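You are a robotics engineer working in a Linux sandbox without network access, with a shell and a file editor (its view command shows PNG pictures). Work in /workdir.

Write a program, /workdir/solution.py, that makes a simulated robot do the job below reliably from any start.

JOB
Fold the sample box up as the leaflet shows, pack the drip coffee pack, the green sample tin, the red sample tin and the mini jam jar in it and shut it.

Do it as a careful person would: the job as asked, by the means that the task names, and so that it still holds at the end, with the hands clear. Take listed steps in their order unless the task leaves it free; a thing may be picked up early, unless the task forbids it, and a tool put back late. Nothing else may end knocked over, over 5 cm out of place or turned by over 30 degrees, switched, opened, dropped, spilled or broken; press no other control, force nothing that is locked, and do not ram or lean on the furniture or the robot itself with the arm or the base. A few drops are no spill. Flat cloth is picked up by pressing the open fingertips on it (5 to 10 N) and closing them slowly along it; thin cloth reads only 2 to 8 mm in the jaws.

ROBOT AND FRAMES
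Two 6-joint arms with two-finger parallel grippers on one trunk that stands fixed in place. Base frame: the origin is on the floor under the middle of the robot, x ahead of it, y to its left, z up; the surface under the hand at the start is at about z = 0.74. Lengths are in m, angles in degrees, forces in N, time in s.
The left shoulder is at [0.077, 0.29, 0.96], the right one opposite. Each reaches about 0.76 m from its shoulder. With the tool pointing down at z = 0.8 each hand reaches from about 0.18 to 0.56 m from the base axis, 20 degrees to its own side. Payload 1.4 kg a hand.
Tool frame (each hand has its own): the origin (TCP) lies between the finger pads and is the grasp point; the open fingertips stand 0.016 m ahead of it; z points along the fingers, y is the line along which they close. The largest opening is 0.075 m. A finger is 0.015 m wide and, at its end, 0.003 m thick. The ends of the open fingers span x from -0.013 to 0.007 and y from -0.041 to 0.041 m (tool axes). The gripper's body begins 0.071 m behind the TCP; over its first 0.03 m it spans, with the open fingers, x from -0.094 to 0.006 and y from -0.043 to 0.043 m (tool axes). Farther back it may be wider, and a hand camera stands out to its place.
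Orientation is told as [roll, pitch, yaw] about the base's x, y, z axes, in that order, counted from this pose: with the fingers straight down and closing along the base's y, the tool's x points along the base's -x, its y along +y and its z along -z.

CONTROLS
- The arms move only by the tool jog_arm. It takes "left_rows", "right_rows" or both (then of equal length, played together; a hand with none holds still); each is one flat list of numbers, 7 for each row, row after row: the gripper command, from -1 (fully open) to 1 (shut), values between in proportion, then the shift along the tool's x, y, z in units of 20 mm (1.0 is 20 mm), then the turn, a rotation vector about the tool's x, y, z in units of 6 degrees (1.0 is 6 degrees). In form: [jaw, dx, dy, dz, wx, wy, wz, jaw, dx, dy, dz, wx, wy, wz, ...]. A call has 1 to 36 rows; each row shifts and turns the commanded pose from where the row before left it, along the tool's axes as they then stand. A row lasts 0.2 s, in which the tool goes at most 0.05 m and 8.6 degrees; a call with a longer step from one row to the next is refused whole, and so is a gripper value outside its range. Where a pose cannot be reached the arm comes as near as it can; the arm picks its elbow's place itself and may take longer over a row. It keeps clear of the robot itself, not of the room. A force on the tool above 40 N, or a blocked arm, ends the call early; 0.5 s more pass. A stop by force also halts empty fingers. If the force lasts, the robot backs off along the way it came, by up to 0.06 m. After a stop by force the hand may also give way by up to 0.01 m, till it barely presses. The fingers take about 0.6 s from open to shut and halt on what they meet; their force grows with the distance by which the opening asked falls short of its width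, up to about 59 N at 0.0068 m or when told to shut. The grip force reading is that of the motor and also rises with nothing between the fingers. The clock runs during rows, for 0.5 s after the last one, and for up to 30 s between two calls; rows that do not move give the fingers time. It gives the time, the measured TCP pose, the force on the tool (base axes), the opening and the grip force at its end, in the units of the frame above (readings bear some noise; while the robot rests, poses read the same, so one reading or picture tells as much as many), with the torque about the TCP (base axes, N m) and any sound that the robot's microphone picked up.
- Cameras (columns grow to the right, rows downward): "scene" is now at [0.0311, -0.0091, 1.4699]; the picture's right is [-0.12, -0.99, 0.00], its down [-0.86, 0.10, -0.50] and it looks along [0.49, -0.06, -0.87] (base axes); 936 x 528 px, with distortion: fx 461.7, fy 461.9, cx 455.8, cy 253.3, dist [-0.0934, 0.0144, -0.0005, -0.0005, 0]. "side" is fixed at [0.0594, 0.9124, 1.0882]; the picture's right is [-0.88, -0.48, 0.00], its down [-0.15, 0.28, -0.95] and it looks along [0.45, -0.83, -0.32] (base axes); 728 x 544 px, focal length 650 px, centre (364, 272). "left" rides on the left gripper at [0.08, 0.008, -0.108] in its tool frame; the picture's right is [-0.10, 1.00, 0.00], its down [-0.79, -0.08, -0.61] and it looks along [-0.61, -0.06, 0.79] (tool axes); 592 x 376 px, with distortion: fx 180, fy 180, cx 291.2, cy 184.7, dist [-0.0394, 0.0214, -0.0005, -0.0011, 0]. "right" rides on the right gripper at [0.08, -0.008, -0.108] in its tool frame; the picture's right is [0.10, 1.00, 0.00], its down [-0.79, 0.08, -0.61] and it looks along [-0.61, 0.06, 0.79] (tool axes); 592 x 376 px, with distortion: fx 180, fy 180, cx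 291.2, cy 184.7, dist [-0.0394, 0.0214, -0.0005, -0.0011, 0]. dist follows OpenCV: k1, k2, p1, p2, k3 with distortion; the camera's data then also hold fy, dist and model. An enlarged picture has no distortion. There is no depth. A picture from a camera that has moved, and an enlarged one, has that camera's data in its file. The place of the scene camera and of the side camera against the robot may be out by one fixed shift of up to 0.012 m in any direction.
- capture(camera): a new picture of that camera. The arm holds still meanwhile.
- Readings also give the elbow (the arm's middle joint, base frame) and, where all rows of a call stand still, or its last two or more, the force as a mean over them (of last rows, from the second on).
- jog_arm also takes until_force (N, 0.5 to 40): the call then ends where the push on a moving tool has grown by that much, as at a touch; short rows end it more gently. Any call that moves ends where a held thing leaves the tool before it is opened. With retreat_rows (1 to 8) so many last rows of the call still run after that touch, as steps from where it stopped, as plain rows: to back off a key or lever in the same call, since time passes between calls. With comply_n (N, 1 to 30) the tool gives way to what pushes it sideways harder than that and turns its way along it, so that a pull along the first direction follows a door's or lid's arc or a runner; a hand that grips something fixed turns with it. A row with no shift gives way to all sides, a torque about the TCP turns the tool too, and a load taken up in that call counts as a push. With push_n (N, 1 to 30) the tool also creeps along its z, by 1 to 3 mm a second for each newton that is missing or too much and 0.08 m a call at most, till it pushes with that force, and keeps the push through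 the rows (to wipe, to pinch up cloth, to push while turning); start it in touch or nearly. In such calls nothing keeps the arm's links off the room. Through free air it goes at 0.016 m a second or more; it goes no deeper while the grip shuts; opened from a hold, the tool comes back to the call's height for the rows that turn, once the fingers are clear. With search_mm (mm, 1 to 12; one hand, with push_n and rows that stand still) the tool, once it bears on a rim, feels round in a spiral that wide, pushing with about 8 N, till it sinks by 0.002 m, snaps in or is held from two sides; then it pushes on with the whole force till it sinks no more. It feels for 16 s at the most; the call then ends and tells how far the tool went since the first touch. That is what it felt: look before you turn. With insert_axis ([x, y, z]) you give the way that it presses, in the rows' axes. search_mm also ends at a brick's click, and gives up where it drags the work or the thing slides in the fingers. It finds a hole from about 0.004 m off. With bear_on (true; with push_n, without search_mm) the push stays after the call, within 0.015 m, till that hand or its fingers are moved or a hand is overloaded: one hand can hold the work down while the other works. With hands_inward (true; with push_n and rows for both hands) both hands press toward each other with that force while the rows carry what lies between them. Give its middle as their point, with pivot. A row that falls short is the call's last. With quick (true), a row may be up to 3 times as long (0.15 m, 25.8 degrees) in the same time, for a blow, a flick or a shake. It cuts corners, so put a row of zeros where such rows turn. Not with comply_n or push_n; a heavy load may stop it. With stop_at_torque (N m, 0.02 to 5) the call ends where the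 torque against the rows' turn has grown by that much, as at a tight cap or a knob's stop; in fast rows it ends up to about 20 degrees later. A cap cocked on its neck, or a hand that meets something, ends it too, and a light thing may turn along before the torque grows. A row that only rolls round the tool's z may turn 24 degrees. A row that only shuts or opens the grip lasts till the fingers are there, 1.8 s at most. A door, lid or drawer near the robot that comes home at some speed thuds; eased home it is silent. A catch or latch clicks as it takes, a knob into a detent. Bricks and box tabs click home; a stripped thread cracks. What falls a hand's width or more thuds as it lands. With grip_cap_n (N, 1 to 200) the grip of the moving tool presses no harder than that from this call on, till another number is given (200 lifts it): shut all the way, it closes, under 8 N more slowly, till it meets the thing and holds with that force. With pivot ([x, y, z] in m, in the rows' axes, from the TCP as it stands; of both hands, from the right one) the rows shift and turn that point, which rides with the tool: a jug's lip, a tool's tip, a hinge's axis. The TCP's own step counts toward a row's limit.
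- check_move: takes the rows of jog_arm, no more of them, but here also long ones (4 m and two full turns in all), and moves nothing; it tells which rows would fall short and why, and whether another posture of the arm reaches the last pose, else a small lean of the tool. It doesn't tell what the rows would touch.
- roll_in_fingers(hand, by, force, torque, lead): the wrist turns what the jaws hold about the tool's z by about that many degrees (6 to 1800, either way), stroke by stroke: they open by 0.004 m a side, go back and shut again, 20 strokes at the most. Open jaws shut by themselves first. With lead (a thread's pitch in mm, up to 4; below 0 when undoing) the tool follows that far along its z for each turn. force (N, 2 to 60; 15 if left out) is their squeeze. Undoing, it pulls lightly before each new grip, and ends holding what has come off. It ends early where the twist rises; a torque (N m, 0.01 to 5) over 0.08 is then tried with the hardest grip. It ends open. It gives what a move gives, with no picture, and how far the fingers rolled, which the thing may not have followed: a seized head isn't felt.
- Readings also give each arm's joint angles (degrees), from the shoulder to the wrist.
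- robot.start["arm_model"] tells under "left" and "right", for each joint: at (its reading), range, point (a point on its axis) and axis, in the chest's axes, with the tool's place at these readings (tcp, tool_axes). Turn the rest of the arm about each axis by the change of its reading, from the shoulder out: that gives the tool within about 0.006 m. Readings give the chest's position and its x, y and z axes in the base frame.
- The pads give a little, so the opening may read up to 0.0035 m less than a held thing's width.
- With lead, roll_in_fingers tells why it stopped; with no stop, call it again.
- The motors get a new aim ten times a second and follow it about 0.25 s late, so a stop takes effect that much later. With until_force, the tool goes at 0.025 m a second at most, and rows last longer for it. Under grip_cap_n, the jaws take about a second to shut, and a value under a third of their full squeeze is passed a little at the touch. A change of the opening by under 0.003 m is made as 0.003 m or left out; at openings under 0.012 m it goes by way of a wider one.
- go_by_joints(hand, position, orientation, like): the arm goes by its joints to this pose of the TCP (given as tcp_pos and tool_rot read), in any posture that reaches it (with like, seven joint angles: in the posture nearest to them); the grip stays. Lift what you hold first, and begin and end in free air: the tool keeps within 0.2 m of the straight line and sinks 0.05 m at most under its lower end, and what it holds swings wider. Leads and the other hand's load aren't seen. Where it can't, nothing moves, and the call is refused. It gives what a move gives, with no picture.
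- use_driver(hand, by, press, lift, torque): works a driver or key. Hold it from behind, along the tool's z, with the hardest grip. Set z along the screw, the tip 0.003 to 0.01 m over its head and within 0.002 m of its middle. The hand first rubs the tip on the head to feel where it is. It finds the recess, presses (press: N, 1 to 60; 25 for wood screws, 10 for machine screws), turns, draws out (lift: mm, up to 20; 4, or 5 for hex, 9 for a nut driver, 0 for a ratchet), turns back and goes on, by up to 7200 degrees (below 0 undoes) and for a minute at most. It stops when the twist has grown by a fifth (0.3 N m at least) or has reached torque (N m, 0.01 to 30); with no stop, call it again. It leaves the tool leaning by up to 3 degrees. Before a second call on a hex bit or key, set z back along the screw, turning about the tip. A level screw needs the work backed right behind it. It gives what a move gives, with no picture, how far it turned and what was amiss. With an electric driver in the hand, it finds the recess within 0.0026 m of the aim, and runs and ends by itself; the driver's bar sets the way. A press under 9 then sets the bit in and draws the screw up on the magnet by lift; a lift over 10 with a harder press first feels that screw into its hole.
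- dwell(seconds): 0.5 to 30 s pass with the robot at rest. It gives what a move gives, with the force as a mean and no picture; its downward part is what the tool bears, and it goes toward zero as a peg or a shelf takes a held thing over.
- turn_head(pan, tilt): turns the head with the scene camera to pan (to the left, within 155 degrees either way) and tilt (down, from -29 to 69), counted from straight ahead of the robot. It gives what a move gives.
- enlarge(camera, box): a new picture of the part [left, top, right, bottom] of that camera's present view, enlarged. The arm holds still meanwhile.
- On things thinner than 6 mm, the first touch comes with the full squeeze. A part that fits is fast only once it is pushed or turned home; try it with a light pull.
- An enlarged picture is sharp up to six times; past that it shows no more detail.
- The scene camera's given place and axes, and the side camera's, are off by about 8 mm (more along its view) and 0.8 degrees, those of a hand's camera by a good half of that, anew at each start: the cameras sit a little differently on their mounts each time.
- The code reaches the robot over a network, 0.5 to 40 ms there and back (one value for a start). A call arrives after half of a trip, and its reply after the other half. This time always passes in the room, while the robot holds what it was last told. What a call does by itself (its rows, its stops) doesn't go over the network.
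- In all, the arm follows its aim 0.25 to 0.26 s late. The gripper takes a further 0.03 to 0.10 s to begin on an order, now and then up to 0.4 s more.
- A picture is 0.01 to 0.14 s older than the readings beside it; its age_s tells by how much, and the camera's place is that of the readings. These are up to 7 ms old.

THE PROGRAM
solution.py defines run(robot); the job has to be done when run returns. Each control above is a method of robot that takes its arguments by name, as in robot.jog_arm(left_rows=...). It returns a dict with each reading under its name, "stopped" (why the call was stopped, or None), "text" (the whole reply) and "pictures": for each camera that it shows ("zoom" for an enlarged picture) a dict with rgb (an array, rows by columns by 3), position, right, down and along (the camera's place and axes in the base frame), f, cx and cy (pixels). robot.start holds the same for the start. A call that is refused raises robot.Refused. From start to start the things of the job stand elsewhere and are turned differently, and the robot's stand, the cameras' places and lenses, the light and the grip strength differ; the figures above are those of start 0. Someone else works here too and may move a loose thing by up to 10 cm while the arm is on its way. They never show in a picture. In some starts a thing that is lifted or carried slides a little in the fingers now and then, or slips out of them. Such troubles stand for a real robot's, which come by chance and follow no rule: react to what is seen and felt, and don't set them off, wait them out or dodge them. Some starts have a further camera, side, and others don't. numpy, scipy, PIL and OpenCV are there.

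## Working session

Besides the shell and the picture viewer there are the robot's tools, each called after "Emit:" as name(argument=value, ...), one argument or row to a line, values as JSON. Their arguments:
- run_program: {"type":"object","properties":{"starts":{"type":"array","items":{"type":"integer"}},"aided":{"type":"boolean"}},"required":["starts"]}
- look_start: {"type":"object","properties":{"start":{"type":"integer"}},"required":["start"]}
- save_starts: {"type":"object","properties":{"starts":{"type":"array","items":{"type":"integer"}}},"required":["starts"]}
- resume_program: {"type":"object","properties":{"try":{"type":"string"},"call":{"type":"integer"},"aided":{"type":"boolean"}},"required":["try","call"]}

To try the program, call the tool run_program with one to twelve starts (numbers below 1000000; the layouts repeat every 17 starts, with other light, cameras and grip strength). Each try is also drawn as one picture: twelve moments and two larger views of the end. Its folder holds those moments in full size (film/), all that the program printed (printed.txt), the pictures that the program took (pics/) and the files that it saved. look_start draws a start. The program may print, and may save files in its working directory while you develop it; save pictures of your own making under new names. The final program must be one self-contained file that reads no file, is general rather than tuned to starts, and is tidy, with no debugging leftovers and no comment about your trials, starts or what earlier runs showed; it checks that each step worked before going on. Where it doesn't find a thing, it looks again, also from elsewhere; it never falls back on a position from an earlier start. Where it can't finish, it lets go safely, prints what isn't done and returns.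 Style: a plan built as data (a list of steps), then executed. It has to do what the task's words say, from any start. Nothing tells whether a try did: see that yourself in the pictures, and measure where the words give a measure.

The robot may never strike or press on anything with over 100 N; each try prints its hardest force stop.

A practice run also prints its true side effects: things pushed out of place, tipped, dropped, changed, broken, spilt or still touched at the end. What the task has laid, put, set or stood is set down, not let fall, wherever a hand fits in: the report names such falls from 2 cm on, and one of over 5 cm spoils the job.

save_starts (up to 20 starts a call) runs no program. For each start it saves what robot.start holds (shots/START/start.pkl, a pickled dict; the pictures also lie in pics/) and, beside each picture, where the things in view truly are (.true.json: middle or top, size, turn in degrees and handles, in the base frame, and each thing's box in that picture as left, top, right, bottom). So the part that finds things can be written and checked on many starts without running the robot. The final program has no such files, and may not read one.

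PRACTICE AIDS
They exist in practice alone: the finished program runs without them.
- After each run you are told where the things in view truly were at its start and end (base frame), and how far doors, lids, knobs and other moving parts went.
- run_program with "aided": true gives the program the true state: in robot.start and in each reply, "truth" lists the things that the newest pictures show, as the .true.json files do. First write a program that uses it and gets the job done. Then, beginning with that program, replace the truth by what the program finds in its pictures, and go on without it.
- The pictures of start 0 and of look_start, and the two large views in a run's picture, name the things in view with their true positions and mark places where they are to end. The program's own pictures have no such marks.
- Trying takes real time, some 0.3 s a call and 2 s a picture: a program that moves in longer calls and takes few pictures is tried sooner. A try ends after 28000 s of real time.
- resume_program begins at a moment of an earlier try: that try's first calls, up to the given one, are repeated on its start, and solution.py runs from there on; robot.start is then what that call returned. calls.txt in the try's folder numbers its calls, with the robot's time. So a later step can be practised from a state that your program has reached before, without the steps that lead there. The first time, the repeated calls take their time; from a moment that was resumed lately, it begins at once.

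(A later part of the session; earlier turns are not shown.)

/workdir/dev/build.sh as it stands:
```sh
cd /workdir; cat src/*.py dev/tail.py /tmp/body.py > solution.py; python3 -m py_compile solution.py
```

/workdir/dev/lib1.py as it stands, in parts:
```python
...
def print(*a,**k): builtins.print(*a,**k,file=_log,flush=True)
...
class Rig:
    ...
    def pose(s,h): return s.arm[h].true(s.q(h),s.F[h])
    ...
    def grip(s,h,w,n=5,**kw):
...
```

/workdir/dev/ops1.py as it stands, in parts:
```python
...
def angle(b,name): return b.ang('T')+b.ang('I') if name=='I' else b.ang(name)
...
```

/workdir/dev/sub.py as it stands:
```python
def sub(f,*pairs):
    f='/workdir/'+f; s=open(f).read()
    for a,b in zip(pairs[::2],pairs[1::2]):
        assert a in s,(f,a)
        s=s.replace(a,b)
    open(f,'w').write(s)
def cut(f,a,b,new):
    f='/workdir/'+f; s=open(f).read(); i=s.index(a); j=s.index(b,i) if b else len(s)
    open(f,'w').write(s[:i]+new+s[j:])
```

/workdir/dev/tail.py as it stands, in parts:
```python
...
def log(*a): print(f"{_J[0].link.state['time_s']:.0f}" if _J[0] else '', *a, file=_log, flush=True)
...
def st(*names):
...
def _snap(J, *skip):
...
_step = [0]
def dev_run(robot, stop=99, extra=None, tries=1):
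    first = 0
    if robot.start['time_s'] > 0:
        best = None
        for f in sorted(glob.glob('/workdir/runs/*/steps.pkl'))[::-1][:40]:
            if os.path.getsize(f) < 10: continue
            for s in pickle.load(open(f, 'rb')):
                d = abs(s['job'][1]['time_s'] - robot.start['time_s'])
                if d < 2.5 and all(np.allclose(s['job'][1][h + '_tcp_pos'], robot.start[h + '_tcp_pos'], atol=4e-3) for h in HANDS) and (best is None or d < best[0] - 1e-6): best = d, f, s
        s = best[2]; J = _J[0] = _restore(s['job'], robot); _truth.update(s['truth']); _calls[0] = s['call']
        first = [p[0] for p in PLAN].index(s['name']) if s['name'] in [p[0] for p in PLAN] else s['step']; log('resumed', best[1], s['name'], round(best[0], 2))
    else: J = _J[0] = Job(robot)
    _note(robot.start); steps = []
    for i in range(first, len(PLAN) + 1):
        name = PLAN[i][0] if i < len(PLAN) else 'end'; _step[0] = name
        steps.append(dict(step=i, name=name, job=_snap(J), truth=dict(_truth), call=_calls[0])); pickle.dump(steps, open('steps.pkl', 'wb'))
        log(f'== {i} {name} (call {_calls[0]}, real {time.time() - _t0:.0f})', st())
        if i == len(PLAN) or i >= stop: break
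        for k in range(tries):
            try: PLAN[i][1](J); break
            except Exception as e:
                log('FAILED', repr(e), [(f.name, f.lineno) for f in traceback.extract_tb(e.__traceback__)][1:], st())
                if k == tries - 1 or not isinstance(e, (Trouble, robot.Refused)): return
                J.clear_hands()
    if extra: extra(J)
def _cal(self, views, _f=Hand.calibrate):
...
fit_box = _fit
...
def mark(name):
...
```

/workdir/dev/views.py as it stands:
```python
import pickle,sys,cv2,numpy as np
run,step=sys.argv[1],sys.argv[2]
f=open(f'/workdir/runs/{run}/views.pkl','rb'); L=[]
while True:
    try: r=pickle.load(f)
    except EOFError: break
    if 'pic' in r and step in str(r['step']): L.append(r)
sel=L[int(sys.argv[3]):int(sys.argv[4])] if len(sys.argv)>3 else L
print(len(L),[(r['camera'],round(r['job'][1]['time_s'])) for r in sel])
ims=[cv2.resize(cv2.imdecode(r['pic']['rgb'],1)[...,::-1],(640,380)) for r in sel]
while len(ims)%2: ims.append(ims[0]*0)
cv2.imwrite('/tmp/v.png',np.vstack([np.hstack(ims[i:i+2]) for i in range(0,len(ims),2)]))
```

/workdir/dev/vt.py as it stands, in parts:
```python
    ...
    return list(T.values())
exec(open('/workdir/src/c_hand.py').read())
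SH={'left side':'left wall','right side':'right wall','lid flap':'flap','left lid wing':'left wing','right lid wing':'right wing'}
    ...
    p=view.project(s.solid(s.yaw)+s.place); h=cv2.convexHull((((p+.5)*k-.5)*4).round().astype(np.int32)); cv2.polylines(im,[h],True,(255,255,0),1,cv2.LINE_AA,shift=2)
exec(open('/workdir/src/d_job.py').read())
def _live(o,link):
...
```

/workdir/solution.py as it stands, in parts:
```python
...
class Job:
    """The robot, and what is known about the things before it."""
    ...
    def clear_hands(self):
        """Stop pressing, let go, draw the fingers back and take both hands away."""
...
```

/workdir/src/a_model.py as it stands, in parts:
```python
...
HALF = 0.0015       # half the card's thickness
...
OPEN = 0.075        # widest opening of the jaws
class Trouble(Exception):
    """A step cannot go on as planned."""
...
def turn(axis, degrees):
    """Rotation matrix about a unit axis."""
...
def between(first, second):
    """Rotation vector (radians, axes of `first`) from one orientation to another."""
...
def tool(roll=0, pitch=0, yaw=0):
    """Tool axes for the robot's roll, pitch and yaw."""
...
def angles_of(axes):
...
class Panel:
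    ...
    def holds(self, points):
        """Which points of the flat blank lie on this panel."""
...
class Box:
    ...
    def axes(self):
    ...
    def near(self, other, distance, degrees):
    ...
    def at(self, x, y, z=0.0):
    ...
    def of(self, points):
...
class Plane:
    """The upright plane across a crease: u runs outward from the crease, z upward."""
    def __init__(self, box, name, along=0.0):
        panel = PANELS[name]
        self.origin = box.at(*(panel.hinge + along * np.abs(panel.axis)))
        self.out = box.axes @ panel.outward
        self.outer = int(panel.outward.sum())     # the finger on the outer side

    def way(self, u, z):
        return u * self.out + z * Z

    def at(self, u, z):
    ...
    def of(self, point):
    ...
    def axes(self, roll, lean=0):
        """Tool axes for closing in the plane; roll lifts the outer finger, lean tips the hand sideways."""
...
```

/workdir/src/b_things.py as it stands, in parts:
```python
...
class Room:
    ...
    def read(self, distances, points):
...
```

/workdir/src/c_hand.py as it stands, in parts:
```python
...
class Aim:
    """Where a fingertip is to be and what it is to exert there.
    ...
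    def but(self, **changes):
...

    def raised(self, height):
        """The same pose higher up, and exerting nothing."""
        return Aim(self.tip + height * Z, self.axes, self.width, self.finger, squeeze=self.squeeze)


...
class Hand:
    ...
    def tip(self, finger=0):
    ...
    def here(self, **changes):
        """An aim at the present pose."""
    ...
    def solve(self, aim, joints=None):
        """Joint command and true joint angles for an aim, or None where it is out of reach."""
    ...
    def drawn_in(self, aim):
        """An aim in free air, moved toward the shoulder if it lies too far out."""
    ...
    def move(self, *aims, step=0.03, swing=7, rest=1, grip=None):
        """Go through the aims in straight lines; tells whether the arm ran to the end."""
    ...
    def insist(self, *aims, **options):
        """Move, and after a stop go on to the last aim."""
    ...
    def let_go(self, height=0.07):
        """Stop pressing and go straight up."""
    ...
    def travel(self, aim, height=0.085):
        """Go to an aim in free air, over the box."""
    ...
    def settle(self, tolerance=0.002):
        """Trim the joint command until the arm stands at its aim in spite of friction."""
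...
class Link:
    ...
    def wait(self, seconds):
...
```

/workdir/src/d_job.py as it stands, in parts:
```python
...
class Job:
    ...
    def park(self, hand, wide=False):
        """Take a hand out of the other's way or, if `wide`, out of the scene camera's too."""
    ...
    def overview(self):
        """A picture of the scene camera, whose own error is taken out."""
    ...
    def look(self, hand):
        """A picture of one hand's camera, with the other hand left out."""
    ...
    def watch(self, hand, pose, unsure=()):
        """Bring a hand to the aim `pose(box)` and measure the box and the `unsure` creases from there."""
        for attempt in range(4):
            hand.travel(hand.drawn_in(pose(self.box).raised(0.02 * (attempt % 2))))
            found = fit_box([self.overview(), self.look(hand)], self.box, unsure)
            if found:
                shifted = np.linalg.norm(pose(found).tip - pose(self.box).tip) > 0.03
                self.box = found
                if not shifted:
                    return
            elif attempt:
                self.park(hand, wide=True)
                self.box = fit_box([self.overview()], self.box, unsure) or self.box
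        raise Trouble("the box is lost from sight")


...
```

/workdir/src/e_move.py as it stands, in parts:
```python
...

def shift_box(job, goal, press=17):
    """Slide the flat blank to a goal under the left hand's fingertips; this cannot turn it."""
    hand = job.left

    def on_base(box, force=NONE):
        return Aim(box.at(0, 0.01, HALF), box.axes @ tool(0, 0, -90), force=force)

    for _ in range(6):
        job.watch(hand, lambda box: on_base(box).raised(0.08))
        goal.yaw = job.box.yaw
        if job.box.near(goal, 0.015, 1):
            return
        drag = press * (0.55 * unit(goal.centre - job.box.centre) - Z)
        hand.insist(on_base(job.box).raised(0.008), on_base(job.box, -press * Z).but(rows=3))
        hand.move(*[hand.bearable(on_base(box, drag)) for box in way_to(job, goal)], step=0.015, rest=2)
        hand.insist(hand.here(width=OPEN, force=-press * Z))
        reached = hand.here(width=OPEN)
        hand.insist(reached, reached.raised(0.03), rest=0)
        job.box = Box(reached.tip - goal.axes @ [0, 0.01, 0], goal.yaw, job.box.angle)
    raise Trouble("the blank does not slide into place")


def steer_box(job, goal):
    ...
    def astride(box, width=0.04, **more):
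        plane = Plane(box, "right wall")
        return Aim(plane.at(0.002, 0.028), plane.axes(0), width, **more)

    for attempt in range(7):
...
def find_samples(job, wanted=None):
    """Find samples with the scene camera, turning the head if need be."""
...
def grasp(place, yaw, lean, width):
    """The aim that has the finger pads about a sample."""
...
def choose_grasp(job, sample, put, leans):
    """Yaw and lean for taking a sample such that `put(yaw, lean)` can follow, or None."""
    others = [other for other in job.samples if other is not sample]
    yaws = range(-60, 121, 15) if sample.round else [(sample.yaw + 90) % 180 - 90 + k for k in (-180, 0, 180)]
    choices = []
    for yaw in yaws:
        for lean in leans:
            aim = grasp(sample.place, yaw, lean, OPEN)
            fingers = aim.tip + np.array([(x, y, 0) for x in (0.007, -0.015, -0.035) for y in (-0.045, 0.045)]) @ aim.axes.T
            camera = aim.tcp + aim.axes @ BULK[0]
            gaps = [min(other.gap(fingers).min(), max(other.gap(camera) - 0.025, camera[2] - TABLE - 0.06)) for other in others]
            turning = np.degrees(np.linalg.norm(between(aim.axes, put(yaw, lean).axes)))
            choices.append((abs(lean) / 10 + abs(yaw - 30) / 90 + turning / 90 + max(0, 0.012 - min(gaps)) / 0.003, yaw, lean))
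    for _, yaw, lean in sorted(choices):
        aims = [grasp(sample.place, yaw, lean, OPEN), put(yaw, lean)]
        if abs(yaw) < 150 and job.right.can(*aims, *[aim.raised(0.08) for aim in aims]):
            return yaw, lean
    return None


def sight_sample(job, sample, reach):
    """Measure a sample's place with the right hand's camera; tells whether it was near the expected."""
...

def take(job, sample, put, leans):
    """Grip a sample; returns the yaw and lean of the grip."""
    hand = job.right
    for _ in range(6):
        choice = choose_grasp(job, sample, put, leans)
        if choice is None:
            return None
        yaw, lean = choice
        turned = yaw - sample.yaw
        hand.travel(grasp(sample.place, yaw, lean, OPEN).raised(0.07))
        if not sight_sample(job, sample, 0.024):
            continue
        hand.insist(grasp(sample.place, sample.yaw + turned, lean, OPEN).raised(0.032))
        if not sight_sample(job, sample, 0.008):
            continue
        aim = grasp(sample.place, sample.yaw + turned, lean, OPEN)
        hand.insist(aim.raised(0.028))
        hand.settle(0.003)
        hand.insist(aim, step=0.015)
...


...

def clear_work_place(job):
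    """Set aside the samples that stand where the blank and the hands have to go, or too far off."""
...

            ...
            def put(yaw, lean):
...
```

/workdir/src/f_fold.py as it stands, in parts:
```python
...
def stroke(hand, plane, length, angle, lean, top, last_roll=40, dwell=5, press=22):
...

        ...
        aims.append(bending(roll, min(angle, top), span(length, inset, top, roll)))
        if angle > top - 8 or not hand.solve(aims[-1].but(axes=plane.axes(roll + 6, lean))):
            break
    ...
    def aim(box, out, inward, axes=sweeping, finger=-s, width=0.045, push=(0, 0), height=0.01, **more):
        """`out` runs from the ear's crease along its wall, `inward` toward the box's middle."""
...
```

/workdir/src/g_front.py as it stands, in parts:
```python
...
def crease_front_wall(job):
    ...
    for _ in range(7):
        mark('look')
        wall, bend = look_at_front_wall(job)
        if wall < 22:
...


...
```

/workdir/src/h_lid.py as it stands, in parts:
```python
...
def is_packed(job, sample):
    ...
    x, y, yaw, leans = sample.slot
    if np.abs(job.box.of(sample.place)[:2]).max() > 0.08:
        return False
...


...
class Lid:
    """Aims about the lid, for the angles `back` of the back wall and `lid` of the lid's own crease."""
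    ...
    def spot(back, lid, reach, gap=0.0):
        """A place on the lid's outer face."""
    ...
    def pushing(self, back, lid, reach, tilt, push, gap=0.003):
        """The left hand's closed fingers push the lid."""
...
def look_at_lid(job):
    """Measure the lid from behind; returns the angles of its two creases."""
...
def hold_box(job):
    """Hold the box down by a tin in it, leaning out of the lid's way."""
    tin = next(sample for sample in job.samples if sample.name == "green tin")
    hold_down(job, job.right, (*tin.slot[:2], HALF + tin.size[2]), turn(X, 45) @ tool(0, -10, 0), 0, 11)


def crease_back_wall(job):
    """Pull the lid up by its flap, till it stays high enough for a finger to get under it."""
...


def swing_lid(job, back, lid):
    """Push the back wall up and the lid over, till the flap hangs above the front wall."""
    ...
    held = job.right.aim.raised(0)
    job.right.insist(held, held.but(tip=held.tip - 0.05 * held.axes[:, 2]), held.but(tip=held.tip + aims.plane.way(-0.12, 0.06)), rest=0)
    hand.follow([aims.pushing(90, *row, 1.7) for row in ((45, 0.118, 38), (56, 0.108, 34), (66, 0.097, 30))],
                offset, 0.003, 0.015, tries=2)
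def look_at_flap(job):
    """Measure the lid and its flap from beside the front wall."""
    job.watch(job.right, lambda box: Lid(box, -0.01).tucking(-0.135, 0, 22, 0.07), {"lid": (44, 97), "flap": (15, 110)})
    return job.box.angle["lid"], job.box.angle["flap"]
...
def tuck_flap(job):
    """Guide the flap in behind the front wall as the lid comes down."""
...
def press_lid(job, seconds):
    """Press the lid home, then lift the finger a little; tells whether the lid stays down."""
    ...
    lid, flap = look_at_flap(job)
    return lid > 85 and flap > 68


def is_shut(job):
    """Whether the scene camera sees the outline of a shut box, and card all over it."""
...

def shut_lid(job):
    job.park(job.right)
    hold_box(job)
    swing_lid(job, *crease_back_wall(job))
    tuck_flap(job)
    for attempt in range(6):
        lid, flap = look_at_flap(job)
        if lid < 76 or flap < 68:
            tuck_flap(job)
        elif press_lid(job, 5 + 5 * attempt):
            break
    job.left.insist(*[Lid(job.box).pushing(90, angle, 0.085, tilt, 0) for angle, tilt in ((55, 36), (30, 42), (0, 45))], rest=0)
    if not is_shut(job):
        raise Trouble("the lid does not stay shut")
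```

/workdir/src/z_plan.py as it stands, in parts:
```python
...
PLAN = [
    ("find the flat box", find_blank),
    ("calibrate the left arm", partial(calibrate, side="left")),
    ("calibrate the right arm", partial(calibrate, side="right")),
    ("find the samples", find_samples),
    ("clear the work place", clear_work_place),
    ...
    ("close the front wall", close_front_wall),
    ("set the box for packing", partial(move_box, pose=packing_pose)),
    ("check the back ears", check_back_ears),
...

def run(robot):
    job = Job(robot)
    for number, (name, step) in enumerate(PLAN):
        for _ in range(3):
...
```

```bash
cd /workdir && grep -n "pack the coffee" -A 22 runs/119_start12/log.txt | cut -c1-200 | head -30; python3 dev/views.py 119_start12 "pack the coffee" 0 12
```

```text
79:670 == 18 pack the coffee pack (call 508, real 793) [0.383 0.062 y-15 t0 L=89 R=89 LFe=90 RFe=90 LBe=92 RBe=93 F=90 T=80 I=99 Fl=54 LW=88 RW=88]
80-687   fit [6.5 1.8] -0 err [ 3.5 -0.3] 0.4  (0.5s)
81-687 FAILED Trouble('the right hand cannot reach [0.364, 0.104, 0.826]') [('pack', 1678), ('carry', 1295), ('insist', 813), ('move', 789)] [0.383 0.062 y-15 t0 L=89 R=89 LFe=90 RFe=90 LBe=92 RBe=93 
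82-697   coffee pack 0.04 [ 310.5 -294. ] moved [18. 20.] err [ -50.5 -398. ] z0.757 t0
83-716   fit [-87.6  28.5] -40 err [-3.1  0.2] 0.5  (0.3s)
84-721    !! row 1 (row 1: joint 6 at its end (1 is at the shoulder) settle
85-730   fit [-0.  -3.3] 0 err [-4.1 -4.1] 1.0  (0.1s)
86-730   coffee pack 0.77 [310.3 131.1] moved [ 2.5 -3. ] err [  5.3 -12.9] z0.757 t0
87-730 == 19 pack the green tin (call 557, real 859) [0.303 0.091 y-55 t0 L=89 R=89 LFe=90 RFe=90 LBe=89 RBe=93 F=90 T=80 I=99 Fl=54 LW=88 RW=88]
88-736   fit [ 2.2 -2.4] -0 err [-1.9 -6.6] 0.5  (0.1s)
89-748   fit [ 2.3 -2.4] -0 err [ 0.3 -5.4] 0.6  (0.1s)
90-753   green tin 1.00 [ 488.5 -259. ] moved [-1.5  1. ] err [60.5 63. ] z0.754 t0
91-754   green tin 1.00 [ 488.  -258.5] moved [-0.5  0.5] err [60.  63.5] z0.754 t0
92-766   fit [-4.9 -0.4] 0 err [-4.6 -5.8] 0.8  (0.5s)
93-777   fit [2.2 3.8] -0 err [-2.4 -2. ] 0.7  (0.1s)
94-777 == 20 pack the red tin (call 596, real 912) [0.387 0.063 y-16 t0 L=89 R=89 LFe=90 RFe=90 LBe=89 RBe=93 F=90 T=80 I=99 Fl=54 LW=88 RW=88]
95-792   fit [1.9 1.9] 0 err [-0.6 -0.1] 0.9  (0.1s)
96-800   fit [-1.2  1.4] -0 err [-1.8  1.3] 0.6  (0.5s)
97-800 == 21 pack the jam jar (call 616, real 935) [0.387 0.063 y-16 t0 L=89 R=89 LFe=90 RFe=90 LBe=89 RBe=93 F=90 T=80 I=99 Fl=54 LW=88 RW=88]
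98-815   fit [-1.3 -2.8] 0 err [-3.2 -1.5] 0.8  (0.1s)
99-826   fit [ 0.5 -1. ] -0 err [-2.7 -2.5] 0.8 T=74/80 (0.1s)
100-826 == 22 shut the lid (call 638, real 958) [0.387 0.063 y-16 t0 L=89 R=89 LFe=90 RFe=90 LBe=89 RBe=93 F=90 T=80 I=99 Fl=54 LW=88 RW=88]
101-834   fit [0.5 0.2] 0 err [-2.2 -2.2] 0.8  (0.1s)
13 [('right', 674), ('right', 676), ('scene', 687), ('right', 687), ('right', 697), ('scene', 700), ('right', 704), ('right', 705), ('scene', 716), ('right', 716), ('scene', 730), ('right', 730)]
```

View /tmp/v.png

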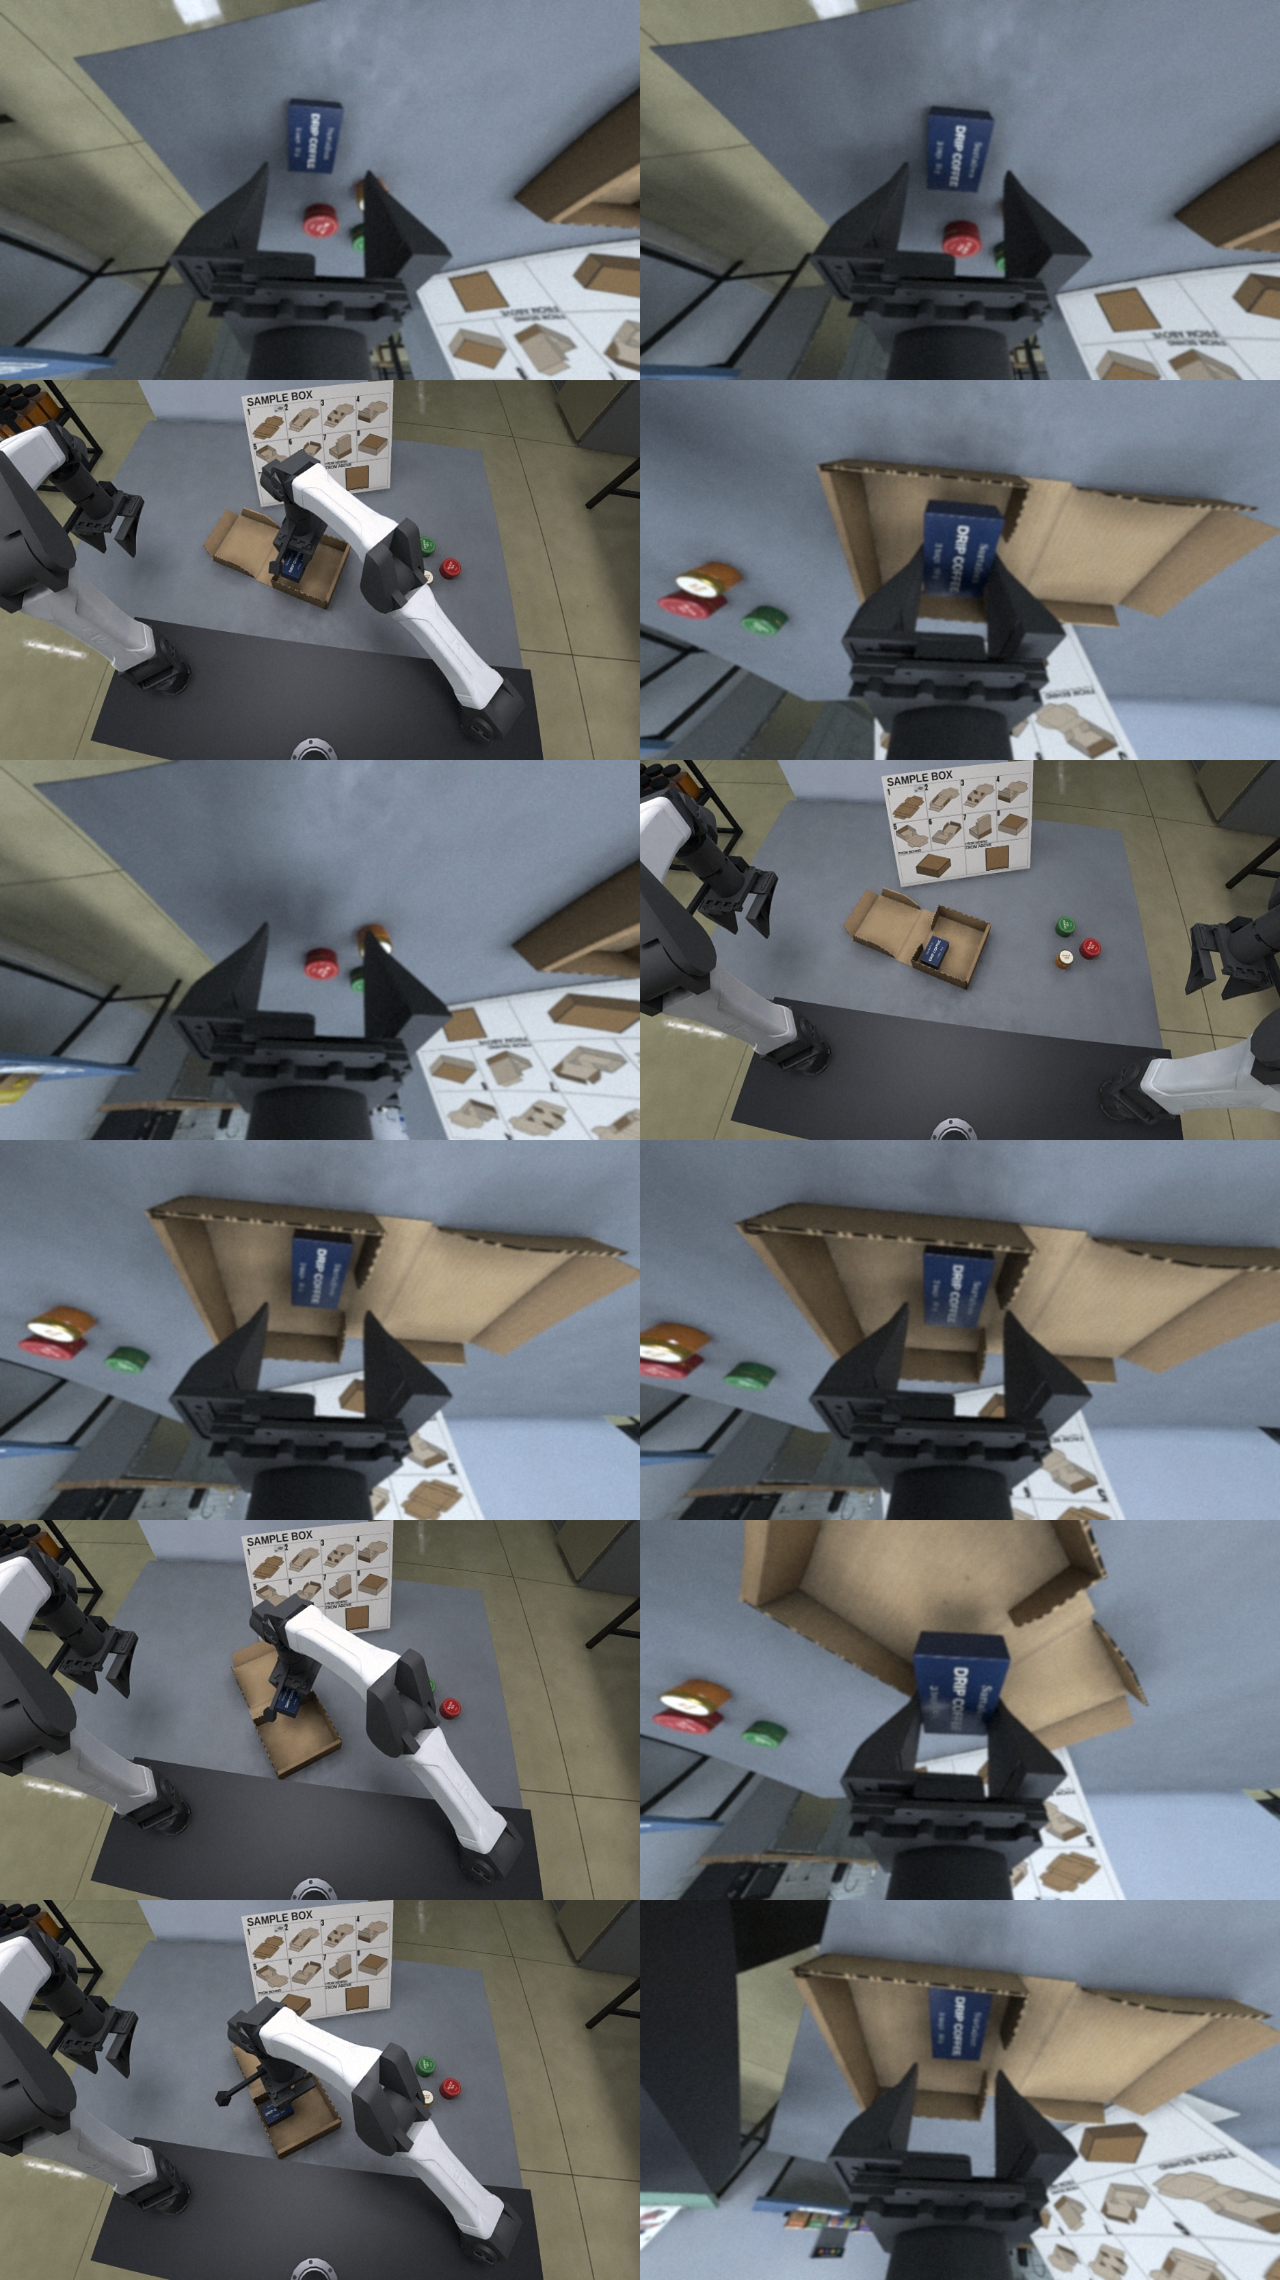

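```bash
cd /workdir && python3 - <<'E'
exec(open('/workdir/dev/sub.py').read())
sub('src/g_front.py',"        mark('look')\n","")
# side walls: the hand turns round where the blank is turned too far
sub('src/a_model.py',"""        self.outer = int(panel.outward.sum())     # the finger on the outer side
""","""        self.outer = int(panel.outward.sum())     # the finger on the outer side
        if name == "right wall" and box.yaw < -42:  # beyond the wrist's range the hand turns round
            self.outer = -self.outer
""")
sub('src/e_move.py',"""        return Aim(box.at(0, 0.01, HALF), box.axes @ tool(0, 0, -90), force=force)""",
"""        return Aim(box.at(0, 0.01, HALF), box.axes @ grip_axes(job), force=force)""",
"""        plane = Plane(box, "right wall")
        return Aim(plane.at(0.002, 0.028), plane.axes(0), width, **more)
""","""        return Aim(Plane(box, "right wall").at(0.002, 0.028), box.axes @ grip_axes(job), width, **more)
""",
'''def shift_box(job, goal, press=17):''','''def grip_axes(job):
    """How the left hand stands on the box to move it, in the box's axes."""
    return job.box.axes.T @ Plane(job.box, "right wall").axes(0)


def shift_box(job, goal, press=17):''')
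sub('src/d_job.py',"""            hand.travel(hand.drawn_in(pose(self.box).raised(0.02 * (attempt % 2))))
            found = fit_box([self.overview(), self.look(hand)], self.box, unsure)
            if found:
                shifted = np.linalg.norm(pose(found).tip - pose(self.box).tip) > 0.03
                self.box = found
                if not shifted:
                    return
""","""            aim = pose(self.box)
            hand.travel(hand.drawn_in(aim.raised(0.02 * (attempt % 2))))
            found = fit_box([self.overview(), self.look(hand)], self.box, unsure)
            if found:
                self.box = found
                if aim.near(pose(found)):
                    return
""")
sub('src/c_hand.py','''    def raised(self, height):''','''    def near(self, other):
        return np.linalg.norm(self.tip - other.tip) < 0.03 and np.linalg.norm(between(self.axes, other.axes)) < 0.5

    def raised(self, height):''',
'''        if np.linalg.norm((aim.tip - self.tip(aim.finger))[:2]) > 0.03 or \\
                np.linalg.norm(between(self.axes, aim.axes)) > 0.5:
''','''        if not aim.near(self.here(tip=np.r_[self.tip(aim.finger)[:2], aim.tip[2]])):
''')
sub('src/f_fold.py',"""        if angle > top - 8 or not hand.solve(""","""        if angle > top - 8 or aims[-1].force[2] > -14 or not hand.solve(""")
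# carry: a margin of reach, and back to where it stood if the goal gets out of reach
sub('src/e_move.py',"""        aims = [grasp(sample.place, yaw, lean, OPEN), put(yaw, lean)]
""","""        aims = [grasp(sample.place, yaw, lean, OPEN), put(yaw, lean)]
        aims += [aim.but(tip=aim.tip + 0.008 * (X + Y)) for aim in aims]
""")
E
grep -n "def carry" -A 36 src/e_move.py | head -5
```

```text
203:def carry(job, sample, put, leans, height):
204-    """Take a sample and set it down at the aim `put(yaw, lean)`; tells whether it got there."""
205-    hand = job.right
206-    choice = take(job, sample, put, leans)
207-    if choice is None:
```

```bash
cd /workdir && python3 - <<'E'
exec(open('/workdir/dev/sub.py').read())
cut('src/e_move.py','def take(job','def clear_work_place','''def in_box(job, sample):
    return np.abs(job.box.of(sample.place)[:2]).max() < 0.08


def take(job, sample, put, leans):
    """Grip a sample; returns the yaw and lean of the grip."""
    hand = job.right
    for _ in range(6):
        choice = choose_grasp(job, sample, put, leans)
        if choice is None:
            return None
        yaw, lean = choice
        turned = yaw - sample.yaw
        hand.travel(grasp(sample.place, yaw, lean, OPEN).raised(0.07))
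        if not sight_sample(job, sample, 0.024):
            continue
        hand.insist(grasp(sample.place, sample.yaw + turned, lean, OPEN).raised(0.032))
        if not sight_sample(job, sample, 0.008):
            continue
        aim = grasp(sample.place, sample.yaw + turned, lean, sample.size[1] + 0.012 if in_box(job, sample) else OPEN)
        hand.insist(aim.raised(0.028))
        hand.settle(0.003)
        hand.insist(aim, step=0.015)
        if hand.tip()[2] < aim.tip[2] + 0.012:
            hand.settle(0.003)
            hand.move(aim.but(width=sample.size[1], squeeze=OPEN, rows=3), rest=6, grip=sample.grip)
            if holds(hand, sample):
                return sample.yaw + turned, lean
        hand.insist(aim.but(rows=3), aim.raised(0.07))
    raise Trouble(f"the {sample.name} cannot be gripped")


def carry(job, sample, put, leans, height):
    """Take a sample and set it down at the aim `put(yaw, lean)`, or back if that gets out of reach."""
    hand = job.right
    choice = take(job, sample, put, leans)
    if choice is None:
        return
    taken, target = grasp(sample.place, *choice, OPEN), put(*choice)
    offset = (hand.tip() - taken.tip) @ hand.axes[:, 0]
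    start, hand.trim = hand.aim, np.zeros(6)

    def goal():
        return target.but(tip=target.tip + offset * target.axes[:, 0] * [1, 1, 0], width=start.width, squeeze=OPEN)

    hand.insist(hand.drawn_in(start.raised(height)), hand.drawn_in(goal().raised(height)), step=0.025)
    if holds(hand, sample) and in_box(job, replace(sample, place=target.tip)):
        job.box = fit_box([job.overview(), job.look(hand)], job.box, ()) or job.box
        target = put(*choice)
        if not (hand.solve(goal()) and hand.solve(goal().raised(height))):
            target = taken
        hand.insist(goal().raised(height))
    if holds(hand, sample):
        hand.settle()
        hand.move(goal().raised(0.008), step=0.015)
    if not holds(hand, sample):
        hand.insist(hand.drawn_in(hand.here(tip=hand.aim.tip + 0.02 * Z, width=OPEN)))
        find_samples(job, [sample])
        return
    hand.settle()
    hand.insist(goal().but(force=-3 * Z, rows=3))
    free = hand.here(width=start.width + 0.008, rows=4)
    hand.trim = np.zeros(6)
    hand.insist(free, free.raised(0.02).but(rows=3), hand.drawn_in(free.raised(0.07)), step=0.02)
    sample.place = sample.place + target.tip - taken.tip if choice[1] == 99 else target.tip - 0.011 * Z - 0.008 * free.axes[:, 2] * [1, 1, 0]
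    sample.yaw += angles_of(target.axes)[2] - choice[0]


''')
sub('src/e_move.py',"sample.place + target.tip - taken.tip if choice[1] == 99 else ","",
 '''def in_box(job, sample):
    return np.abs(job.box.of(sample.place)[:2]).max() < 0.08


''','',
 "sample.size[1] + 0.012 if in_box(job, sample) else OPEN","sample.size[1] + 0.012 if job.box.holds(sample.place) else OPEN",
 "in_box(job, replace(sample, place=target.tip))","job.box.holds(target.tip)")
sub('src/h_lid.py',"    if np.abs(job.box.of(sample.place)[:2]).max() > 0.08:","    if not job.box.holds(sample.place):")
E
sed -n '/^class Box/,/^class Plane/p' src/a_model.py | head -75
```

```text
class Box:
    """Where the box lies and how far each crease is folded."""

    def __init__(self, place, yaw, angle=None):
        self.centre = np.r_[place[:2], TABLE + HALF]
        self.yaw = yaw
        self.angle = dict(angle or dict.fromkeys(NAMES, 0.0))

    def copy(self):
        return Box(self.centre, self.yaw, self.angle)

    @property
    def axes(self):
        return turn(Z, self.yaw)

    def near(self, other, distance, degrees):
        return np.linalg.norm(self.centre - other.centre) < distance and abs(self.yaw - other.yaw) < degrees

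    def at(self, x, y, z=0.0):
        return self.centre + self.axes @ [x, y, z]

    def of(self, points):
        return (points - self.centre) @ self.axes

    def frames(self):
        """Rotation and shift of each panel, from the flat blank to the base frame."""
        found = {"base": (self.axes, self.centre)}
        for name in NAMES[1:]:
            panel = PANELS[name]
            axes, shift = found[panel.parent]
            fold = turn(panel.axis, self.angle[name])
            found[name] = axes @ fold, shift + axes @ (panel.hinge - fold @ panel.hinge)
        return np.array([f[0] for f in found.values()]), np.array([f[1] for f in found.values()])

    def outlines(self):
        return [p.outline @ axes.T + shift for p, axes, shift in zip(PANELS.values(), *self.frames())]


def first_hit(frames, eye, points, skip):
    """For the rays from `eye` through `points`: how far behind each point the nearest
    panel other than `skip` lies (inf for none), and that panel's index."""
    rays = points - eye
    far = np.linalg.norm(rays, axis=1)
    depth = np.full((len(NAMES), len(points)), np.inf)
    for i, (panel, axes, shift) in enumerate(zip(PANELS.values(), *frames)):
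        start, way = (eye - shift) @ axes, rays @ axes
        share = -start[2] / np.where(np.abs(way[:, 2]) < 1e-9, 1e-9, way[:, 2])
        hit = (share > 0) & (skip != i) & panel.holds(start + share[:, None] * way)
        depth[i, hit] = (share[hit] - 1) * far[hit]
    return depth.min(0), depth.argmin(0)



class Plane:
```

```bash
cd /workdir && sed -i 's/job\.box\.holds(/job.box.contains(/' src/e_move.py src/h_lid.py && python3 - <<'E'
exec(open('/workdir/dev/sub.py').read())
sub('src/a_model.py','''    def frames(self):
        """Rotation and shift of each panel''','''    def contains(self, point):
        return np.abs(self.of(point)[:2]).max() < 0.08

    def frames(self):
        """Rotation and shift of each panel''')
sub('src/h_lid.py',
"""(*tin.slot[:2], HALF + tin.size[2]), turn(X, 45) @ tool(0, -10, 0), 0, 11)""",
"""(*tin.slot[:2], HALF + tin.size[2]), job.box.axes.T @ turn(X, 45) @ tool(), 0, 11)""",
"""    job.right.insist(held, held.but(tip=held.tip - 0.05 * held.axes[:, 2]), held.but(tip=held.tip + aims.plane.way(-0.12, 0.06)), rest=0)
""","""    if not job.right.insist(held, held.but(tip=held.tip - 0.05 * held.axes[:, 2]), held.but(tip=held.tip - 0.12 * Y + 0.06 * Z), rest=0):
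        job.park(job.right)
""",
"""{"lid": (44, 97), "flap": (15, 110)})""","""{"lid": (44, 97), "flap": (-5, 110)})""",
"""    return lid > 85 and flap > 68
""","""    return lid > 85 and flap > 58
""",
'''def crease_back_wall(job):''','''def lay_lid_flat(job):
    """If the lid stands up, push it back and press it to the table."""
    if job.box.angle["back wall"] < 10:
        return
    job.park(job.right)
    back, lid = look_at_lid(job)
    if back + lid > 140:
        raise Trouble("the lid is stuck half shut")
    hand, aims = job.left, Lid(job.box)
    reach = aims.spot(back, lid, 0.135, -0.075)
    before = Aim(aims.plane.at(*reach), aims.plane.axes(0, -15), 0)
    hand.travel(before.raised(0.07), 0.26)
    pushes = [aims.pushing(*row, 0.12, 0, -push, -0.004) for *row, push in
              ((0.6 * back, lid, 1), (0.2 * back, lid, 1.5), (0, 0.7 * lid, 2), (0, 0.3 * lid, 3), (0, 0, 6))]
    hand.insist(before, *pushes, step=0.02)
    job.link.wait(5)
    hand.let_go(0.12)
    if sum(look_at_lid(job)) > 50:
        raise Trouble("the lid does not lie down")


def crease_back_wall(job):''')
cut('src/h_lid.py','def shut_lid(job):',None,'''def shut_lid(job):
    job.park(job.right)
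    hold_box(job)
    swing_lid(job, *crease_back_wall(job))
    with suppress(Trouble):
        tuck_flap(job)
        for attempt in range(6):
            lid, flap = look_at_flap(job)
            if lid < 76 or flap < 58:
                tuck_flap(job)
            elif press_lid(job, 5 + 5 * attempt):
                break
    job.left.insist(*[Lid(job.box).pushing(90, angle, 0.085, tilt, 0) for angle, tilt in ((55, 36), (30, 42), (0, 45))], rest=0)
    if not is_shut(job):
        raise Trouble("the lid does not stay shut")
''') if False else None
s=open('src/h_lid.py').read(); i=s.index('def shut_lid(job):')
open('src/h_lid.py','w').write(s[:i]+'''def shut_lid(job):
    job.park(job.right)
    hold_box(job)
    swing_lid(job, *crease_back_wall(job))
    with suppress(Trouble):
        tuck_flap(job)
        for attempt in range(6):
            lid, flap = look_at_flap(job)
            if lid < 76 or flap < 58:
                tuck_flap(job)
            elif press_lid(job, 5 + 5 * attempt):
                break
    job.left.insist(*[Lid(job.box).pushing(90, angle, 0.085, tilt, 0) for angle, tilt in ((55, 36), (30, 42), (0, 45))], rest=0)
    if not is_shut(job):
        raise Trouble("the lid does not stay shut")
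''')
E
cat dev/sub.py; sed -n 1,20p src/a_model.py
```

```text
def sub(f,*pairs):
    f='/workdir/'+f; s=open(f).read()
    for a,b in zip(pairs[::2],pairs[1::2]):
        assert a in s,(f,a)
        s=s.replace(a,b)
    open(f,'w').write(s)
def cut(f,a,b,new):
    f='/workdir/'+f; s=open(f).read(); i=s.index(a); j=s.index(b,i) if b else len(s)
    open(f,'w').write(s[:i]+new+s[j:])
"""Fold the sample box as its leaflet shows, pack the four samples and shut it.

The box is an articulated model that is fitted to the pictures before and after each
step.  The soft arms are first calibrated against the flat blank; they then press by
being commanded beyond the work, as far as the joints' stiffness asks for.

Box frame: origin in the middle of the base, x from the left to the right side wall,
y from the front wall to the lid.  Lengths are in m and angles in degrees unless noted.
"""
from contextlib import suppress
from dataclasses import dataclass, field, replace
from functools import partial

import cv2
import numpy as np
from scipy.ndimage import map_coordinates
from scipy.optimize import least_squares
from scipy.spatial.transform import Rotation

X, Y, Z = np.eye(3)
```

```bash
cd /workdir && python3 - <<'E'
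exec(open('/workdir/dev/sub.py').read())
sub('src/z_plan.py','''    ("set the box for packing",''','''    ("lay the lid flat", lay_lid_flat),
    ("set the box for packing",''')
cut('src/z_plan.py','''

def run(robot):''',None,'''GO_BACK = {"shut the lid": "lay the lid flat"}      # after a failure; other steps are just repeated
ATTEMPTS = 3


def run(robot):
    job, names, failures, number = Job(robot), [name for name, _ in PLAN], [], 0
    while number < len(PLAN):
        name, step = PLAN[number]
        try:
            step(job)
            number += 1
        except Exception as trouble:
            print(f"Trouble with '{name}': {trouble}")
            job.clear_hands()
            failures.append(name)
            if failures.count(name) == ATTEMPTS:
                print("Not done:", "; ".join(names[number:]))
                return
            number = names.index(GO_BACK.get(name, name))
    print("The box is folded, packed and shut.")
''')
cut('dev/tail.py','    for i in range(first, len(PLAN) + 1):','    if extra: extra(J)','''    i, fails = first, []
    while True:
        name = PLAN[i][0] if i < len(PLAN) else 'end'; _step[0] = name
        steps.append(dict(step=i, name=name, job=_snap(J), truth=dict(_truth), call=_calls[0])); pickle.dump(steps, open('steps.pkl', 'wb'))
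        log(f'== {i} {name} (call {_calls[0]}, real {time.time() - _t0:.0f})', st())
        if i == len(PLAN) or i >= stop: break
        try: PLAN[i][1](J); i += 1
        except Exception as e:
            log('FAILED', repr(e), [(f.name, f.lineno) for f in traceback.extract_tb(e.__traceback__)][1:], st()); fails.append(name)
            if fails.count(name) == tries or not isinstance(e, (Trouble, robot.Refused)): return
            J.clear_hands(); i = [p[0] for p in PLAN].index(GO_BACK.get(name, name))
''')
E
cat > /tmp/body.py <<'E'
def run(robot): dev_run(robot, tries=3)
E
sh dev/build.sh; python3 -m pyflakes solution.py 2>/dev/null | head; python3 -c "import solution" && echo ok; rm -f log.txt; df -h /workdir | tail -1; du -sh runs; nproc
```

```text
ok
/dev/vda        252G  4.3G   77G   6% /
2.8G	runs
2
```

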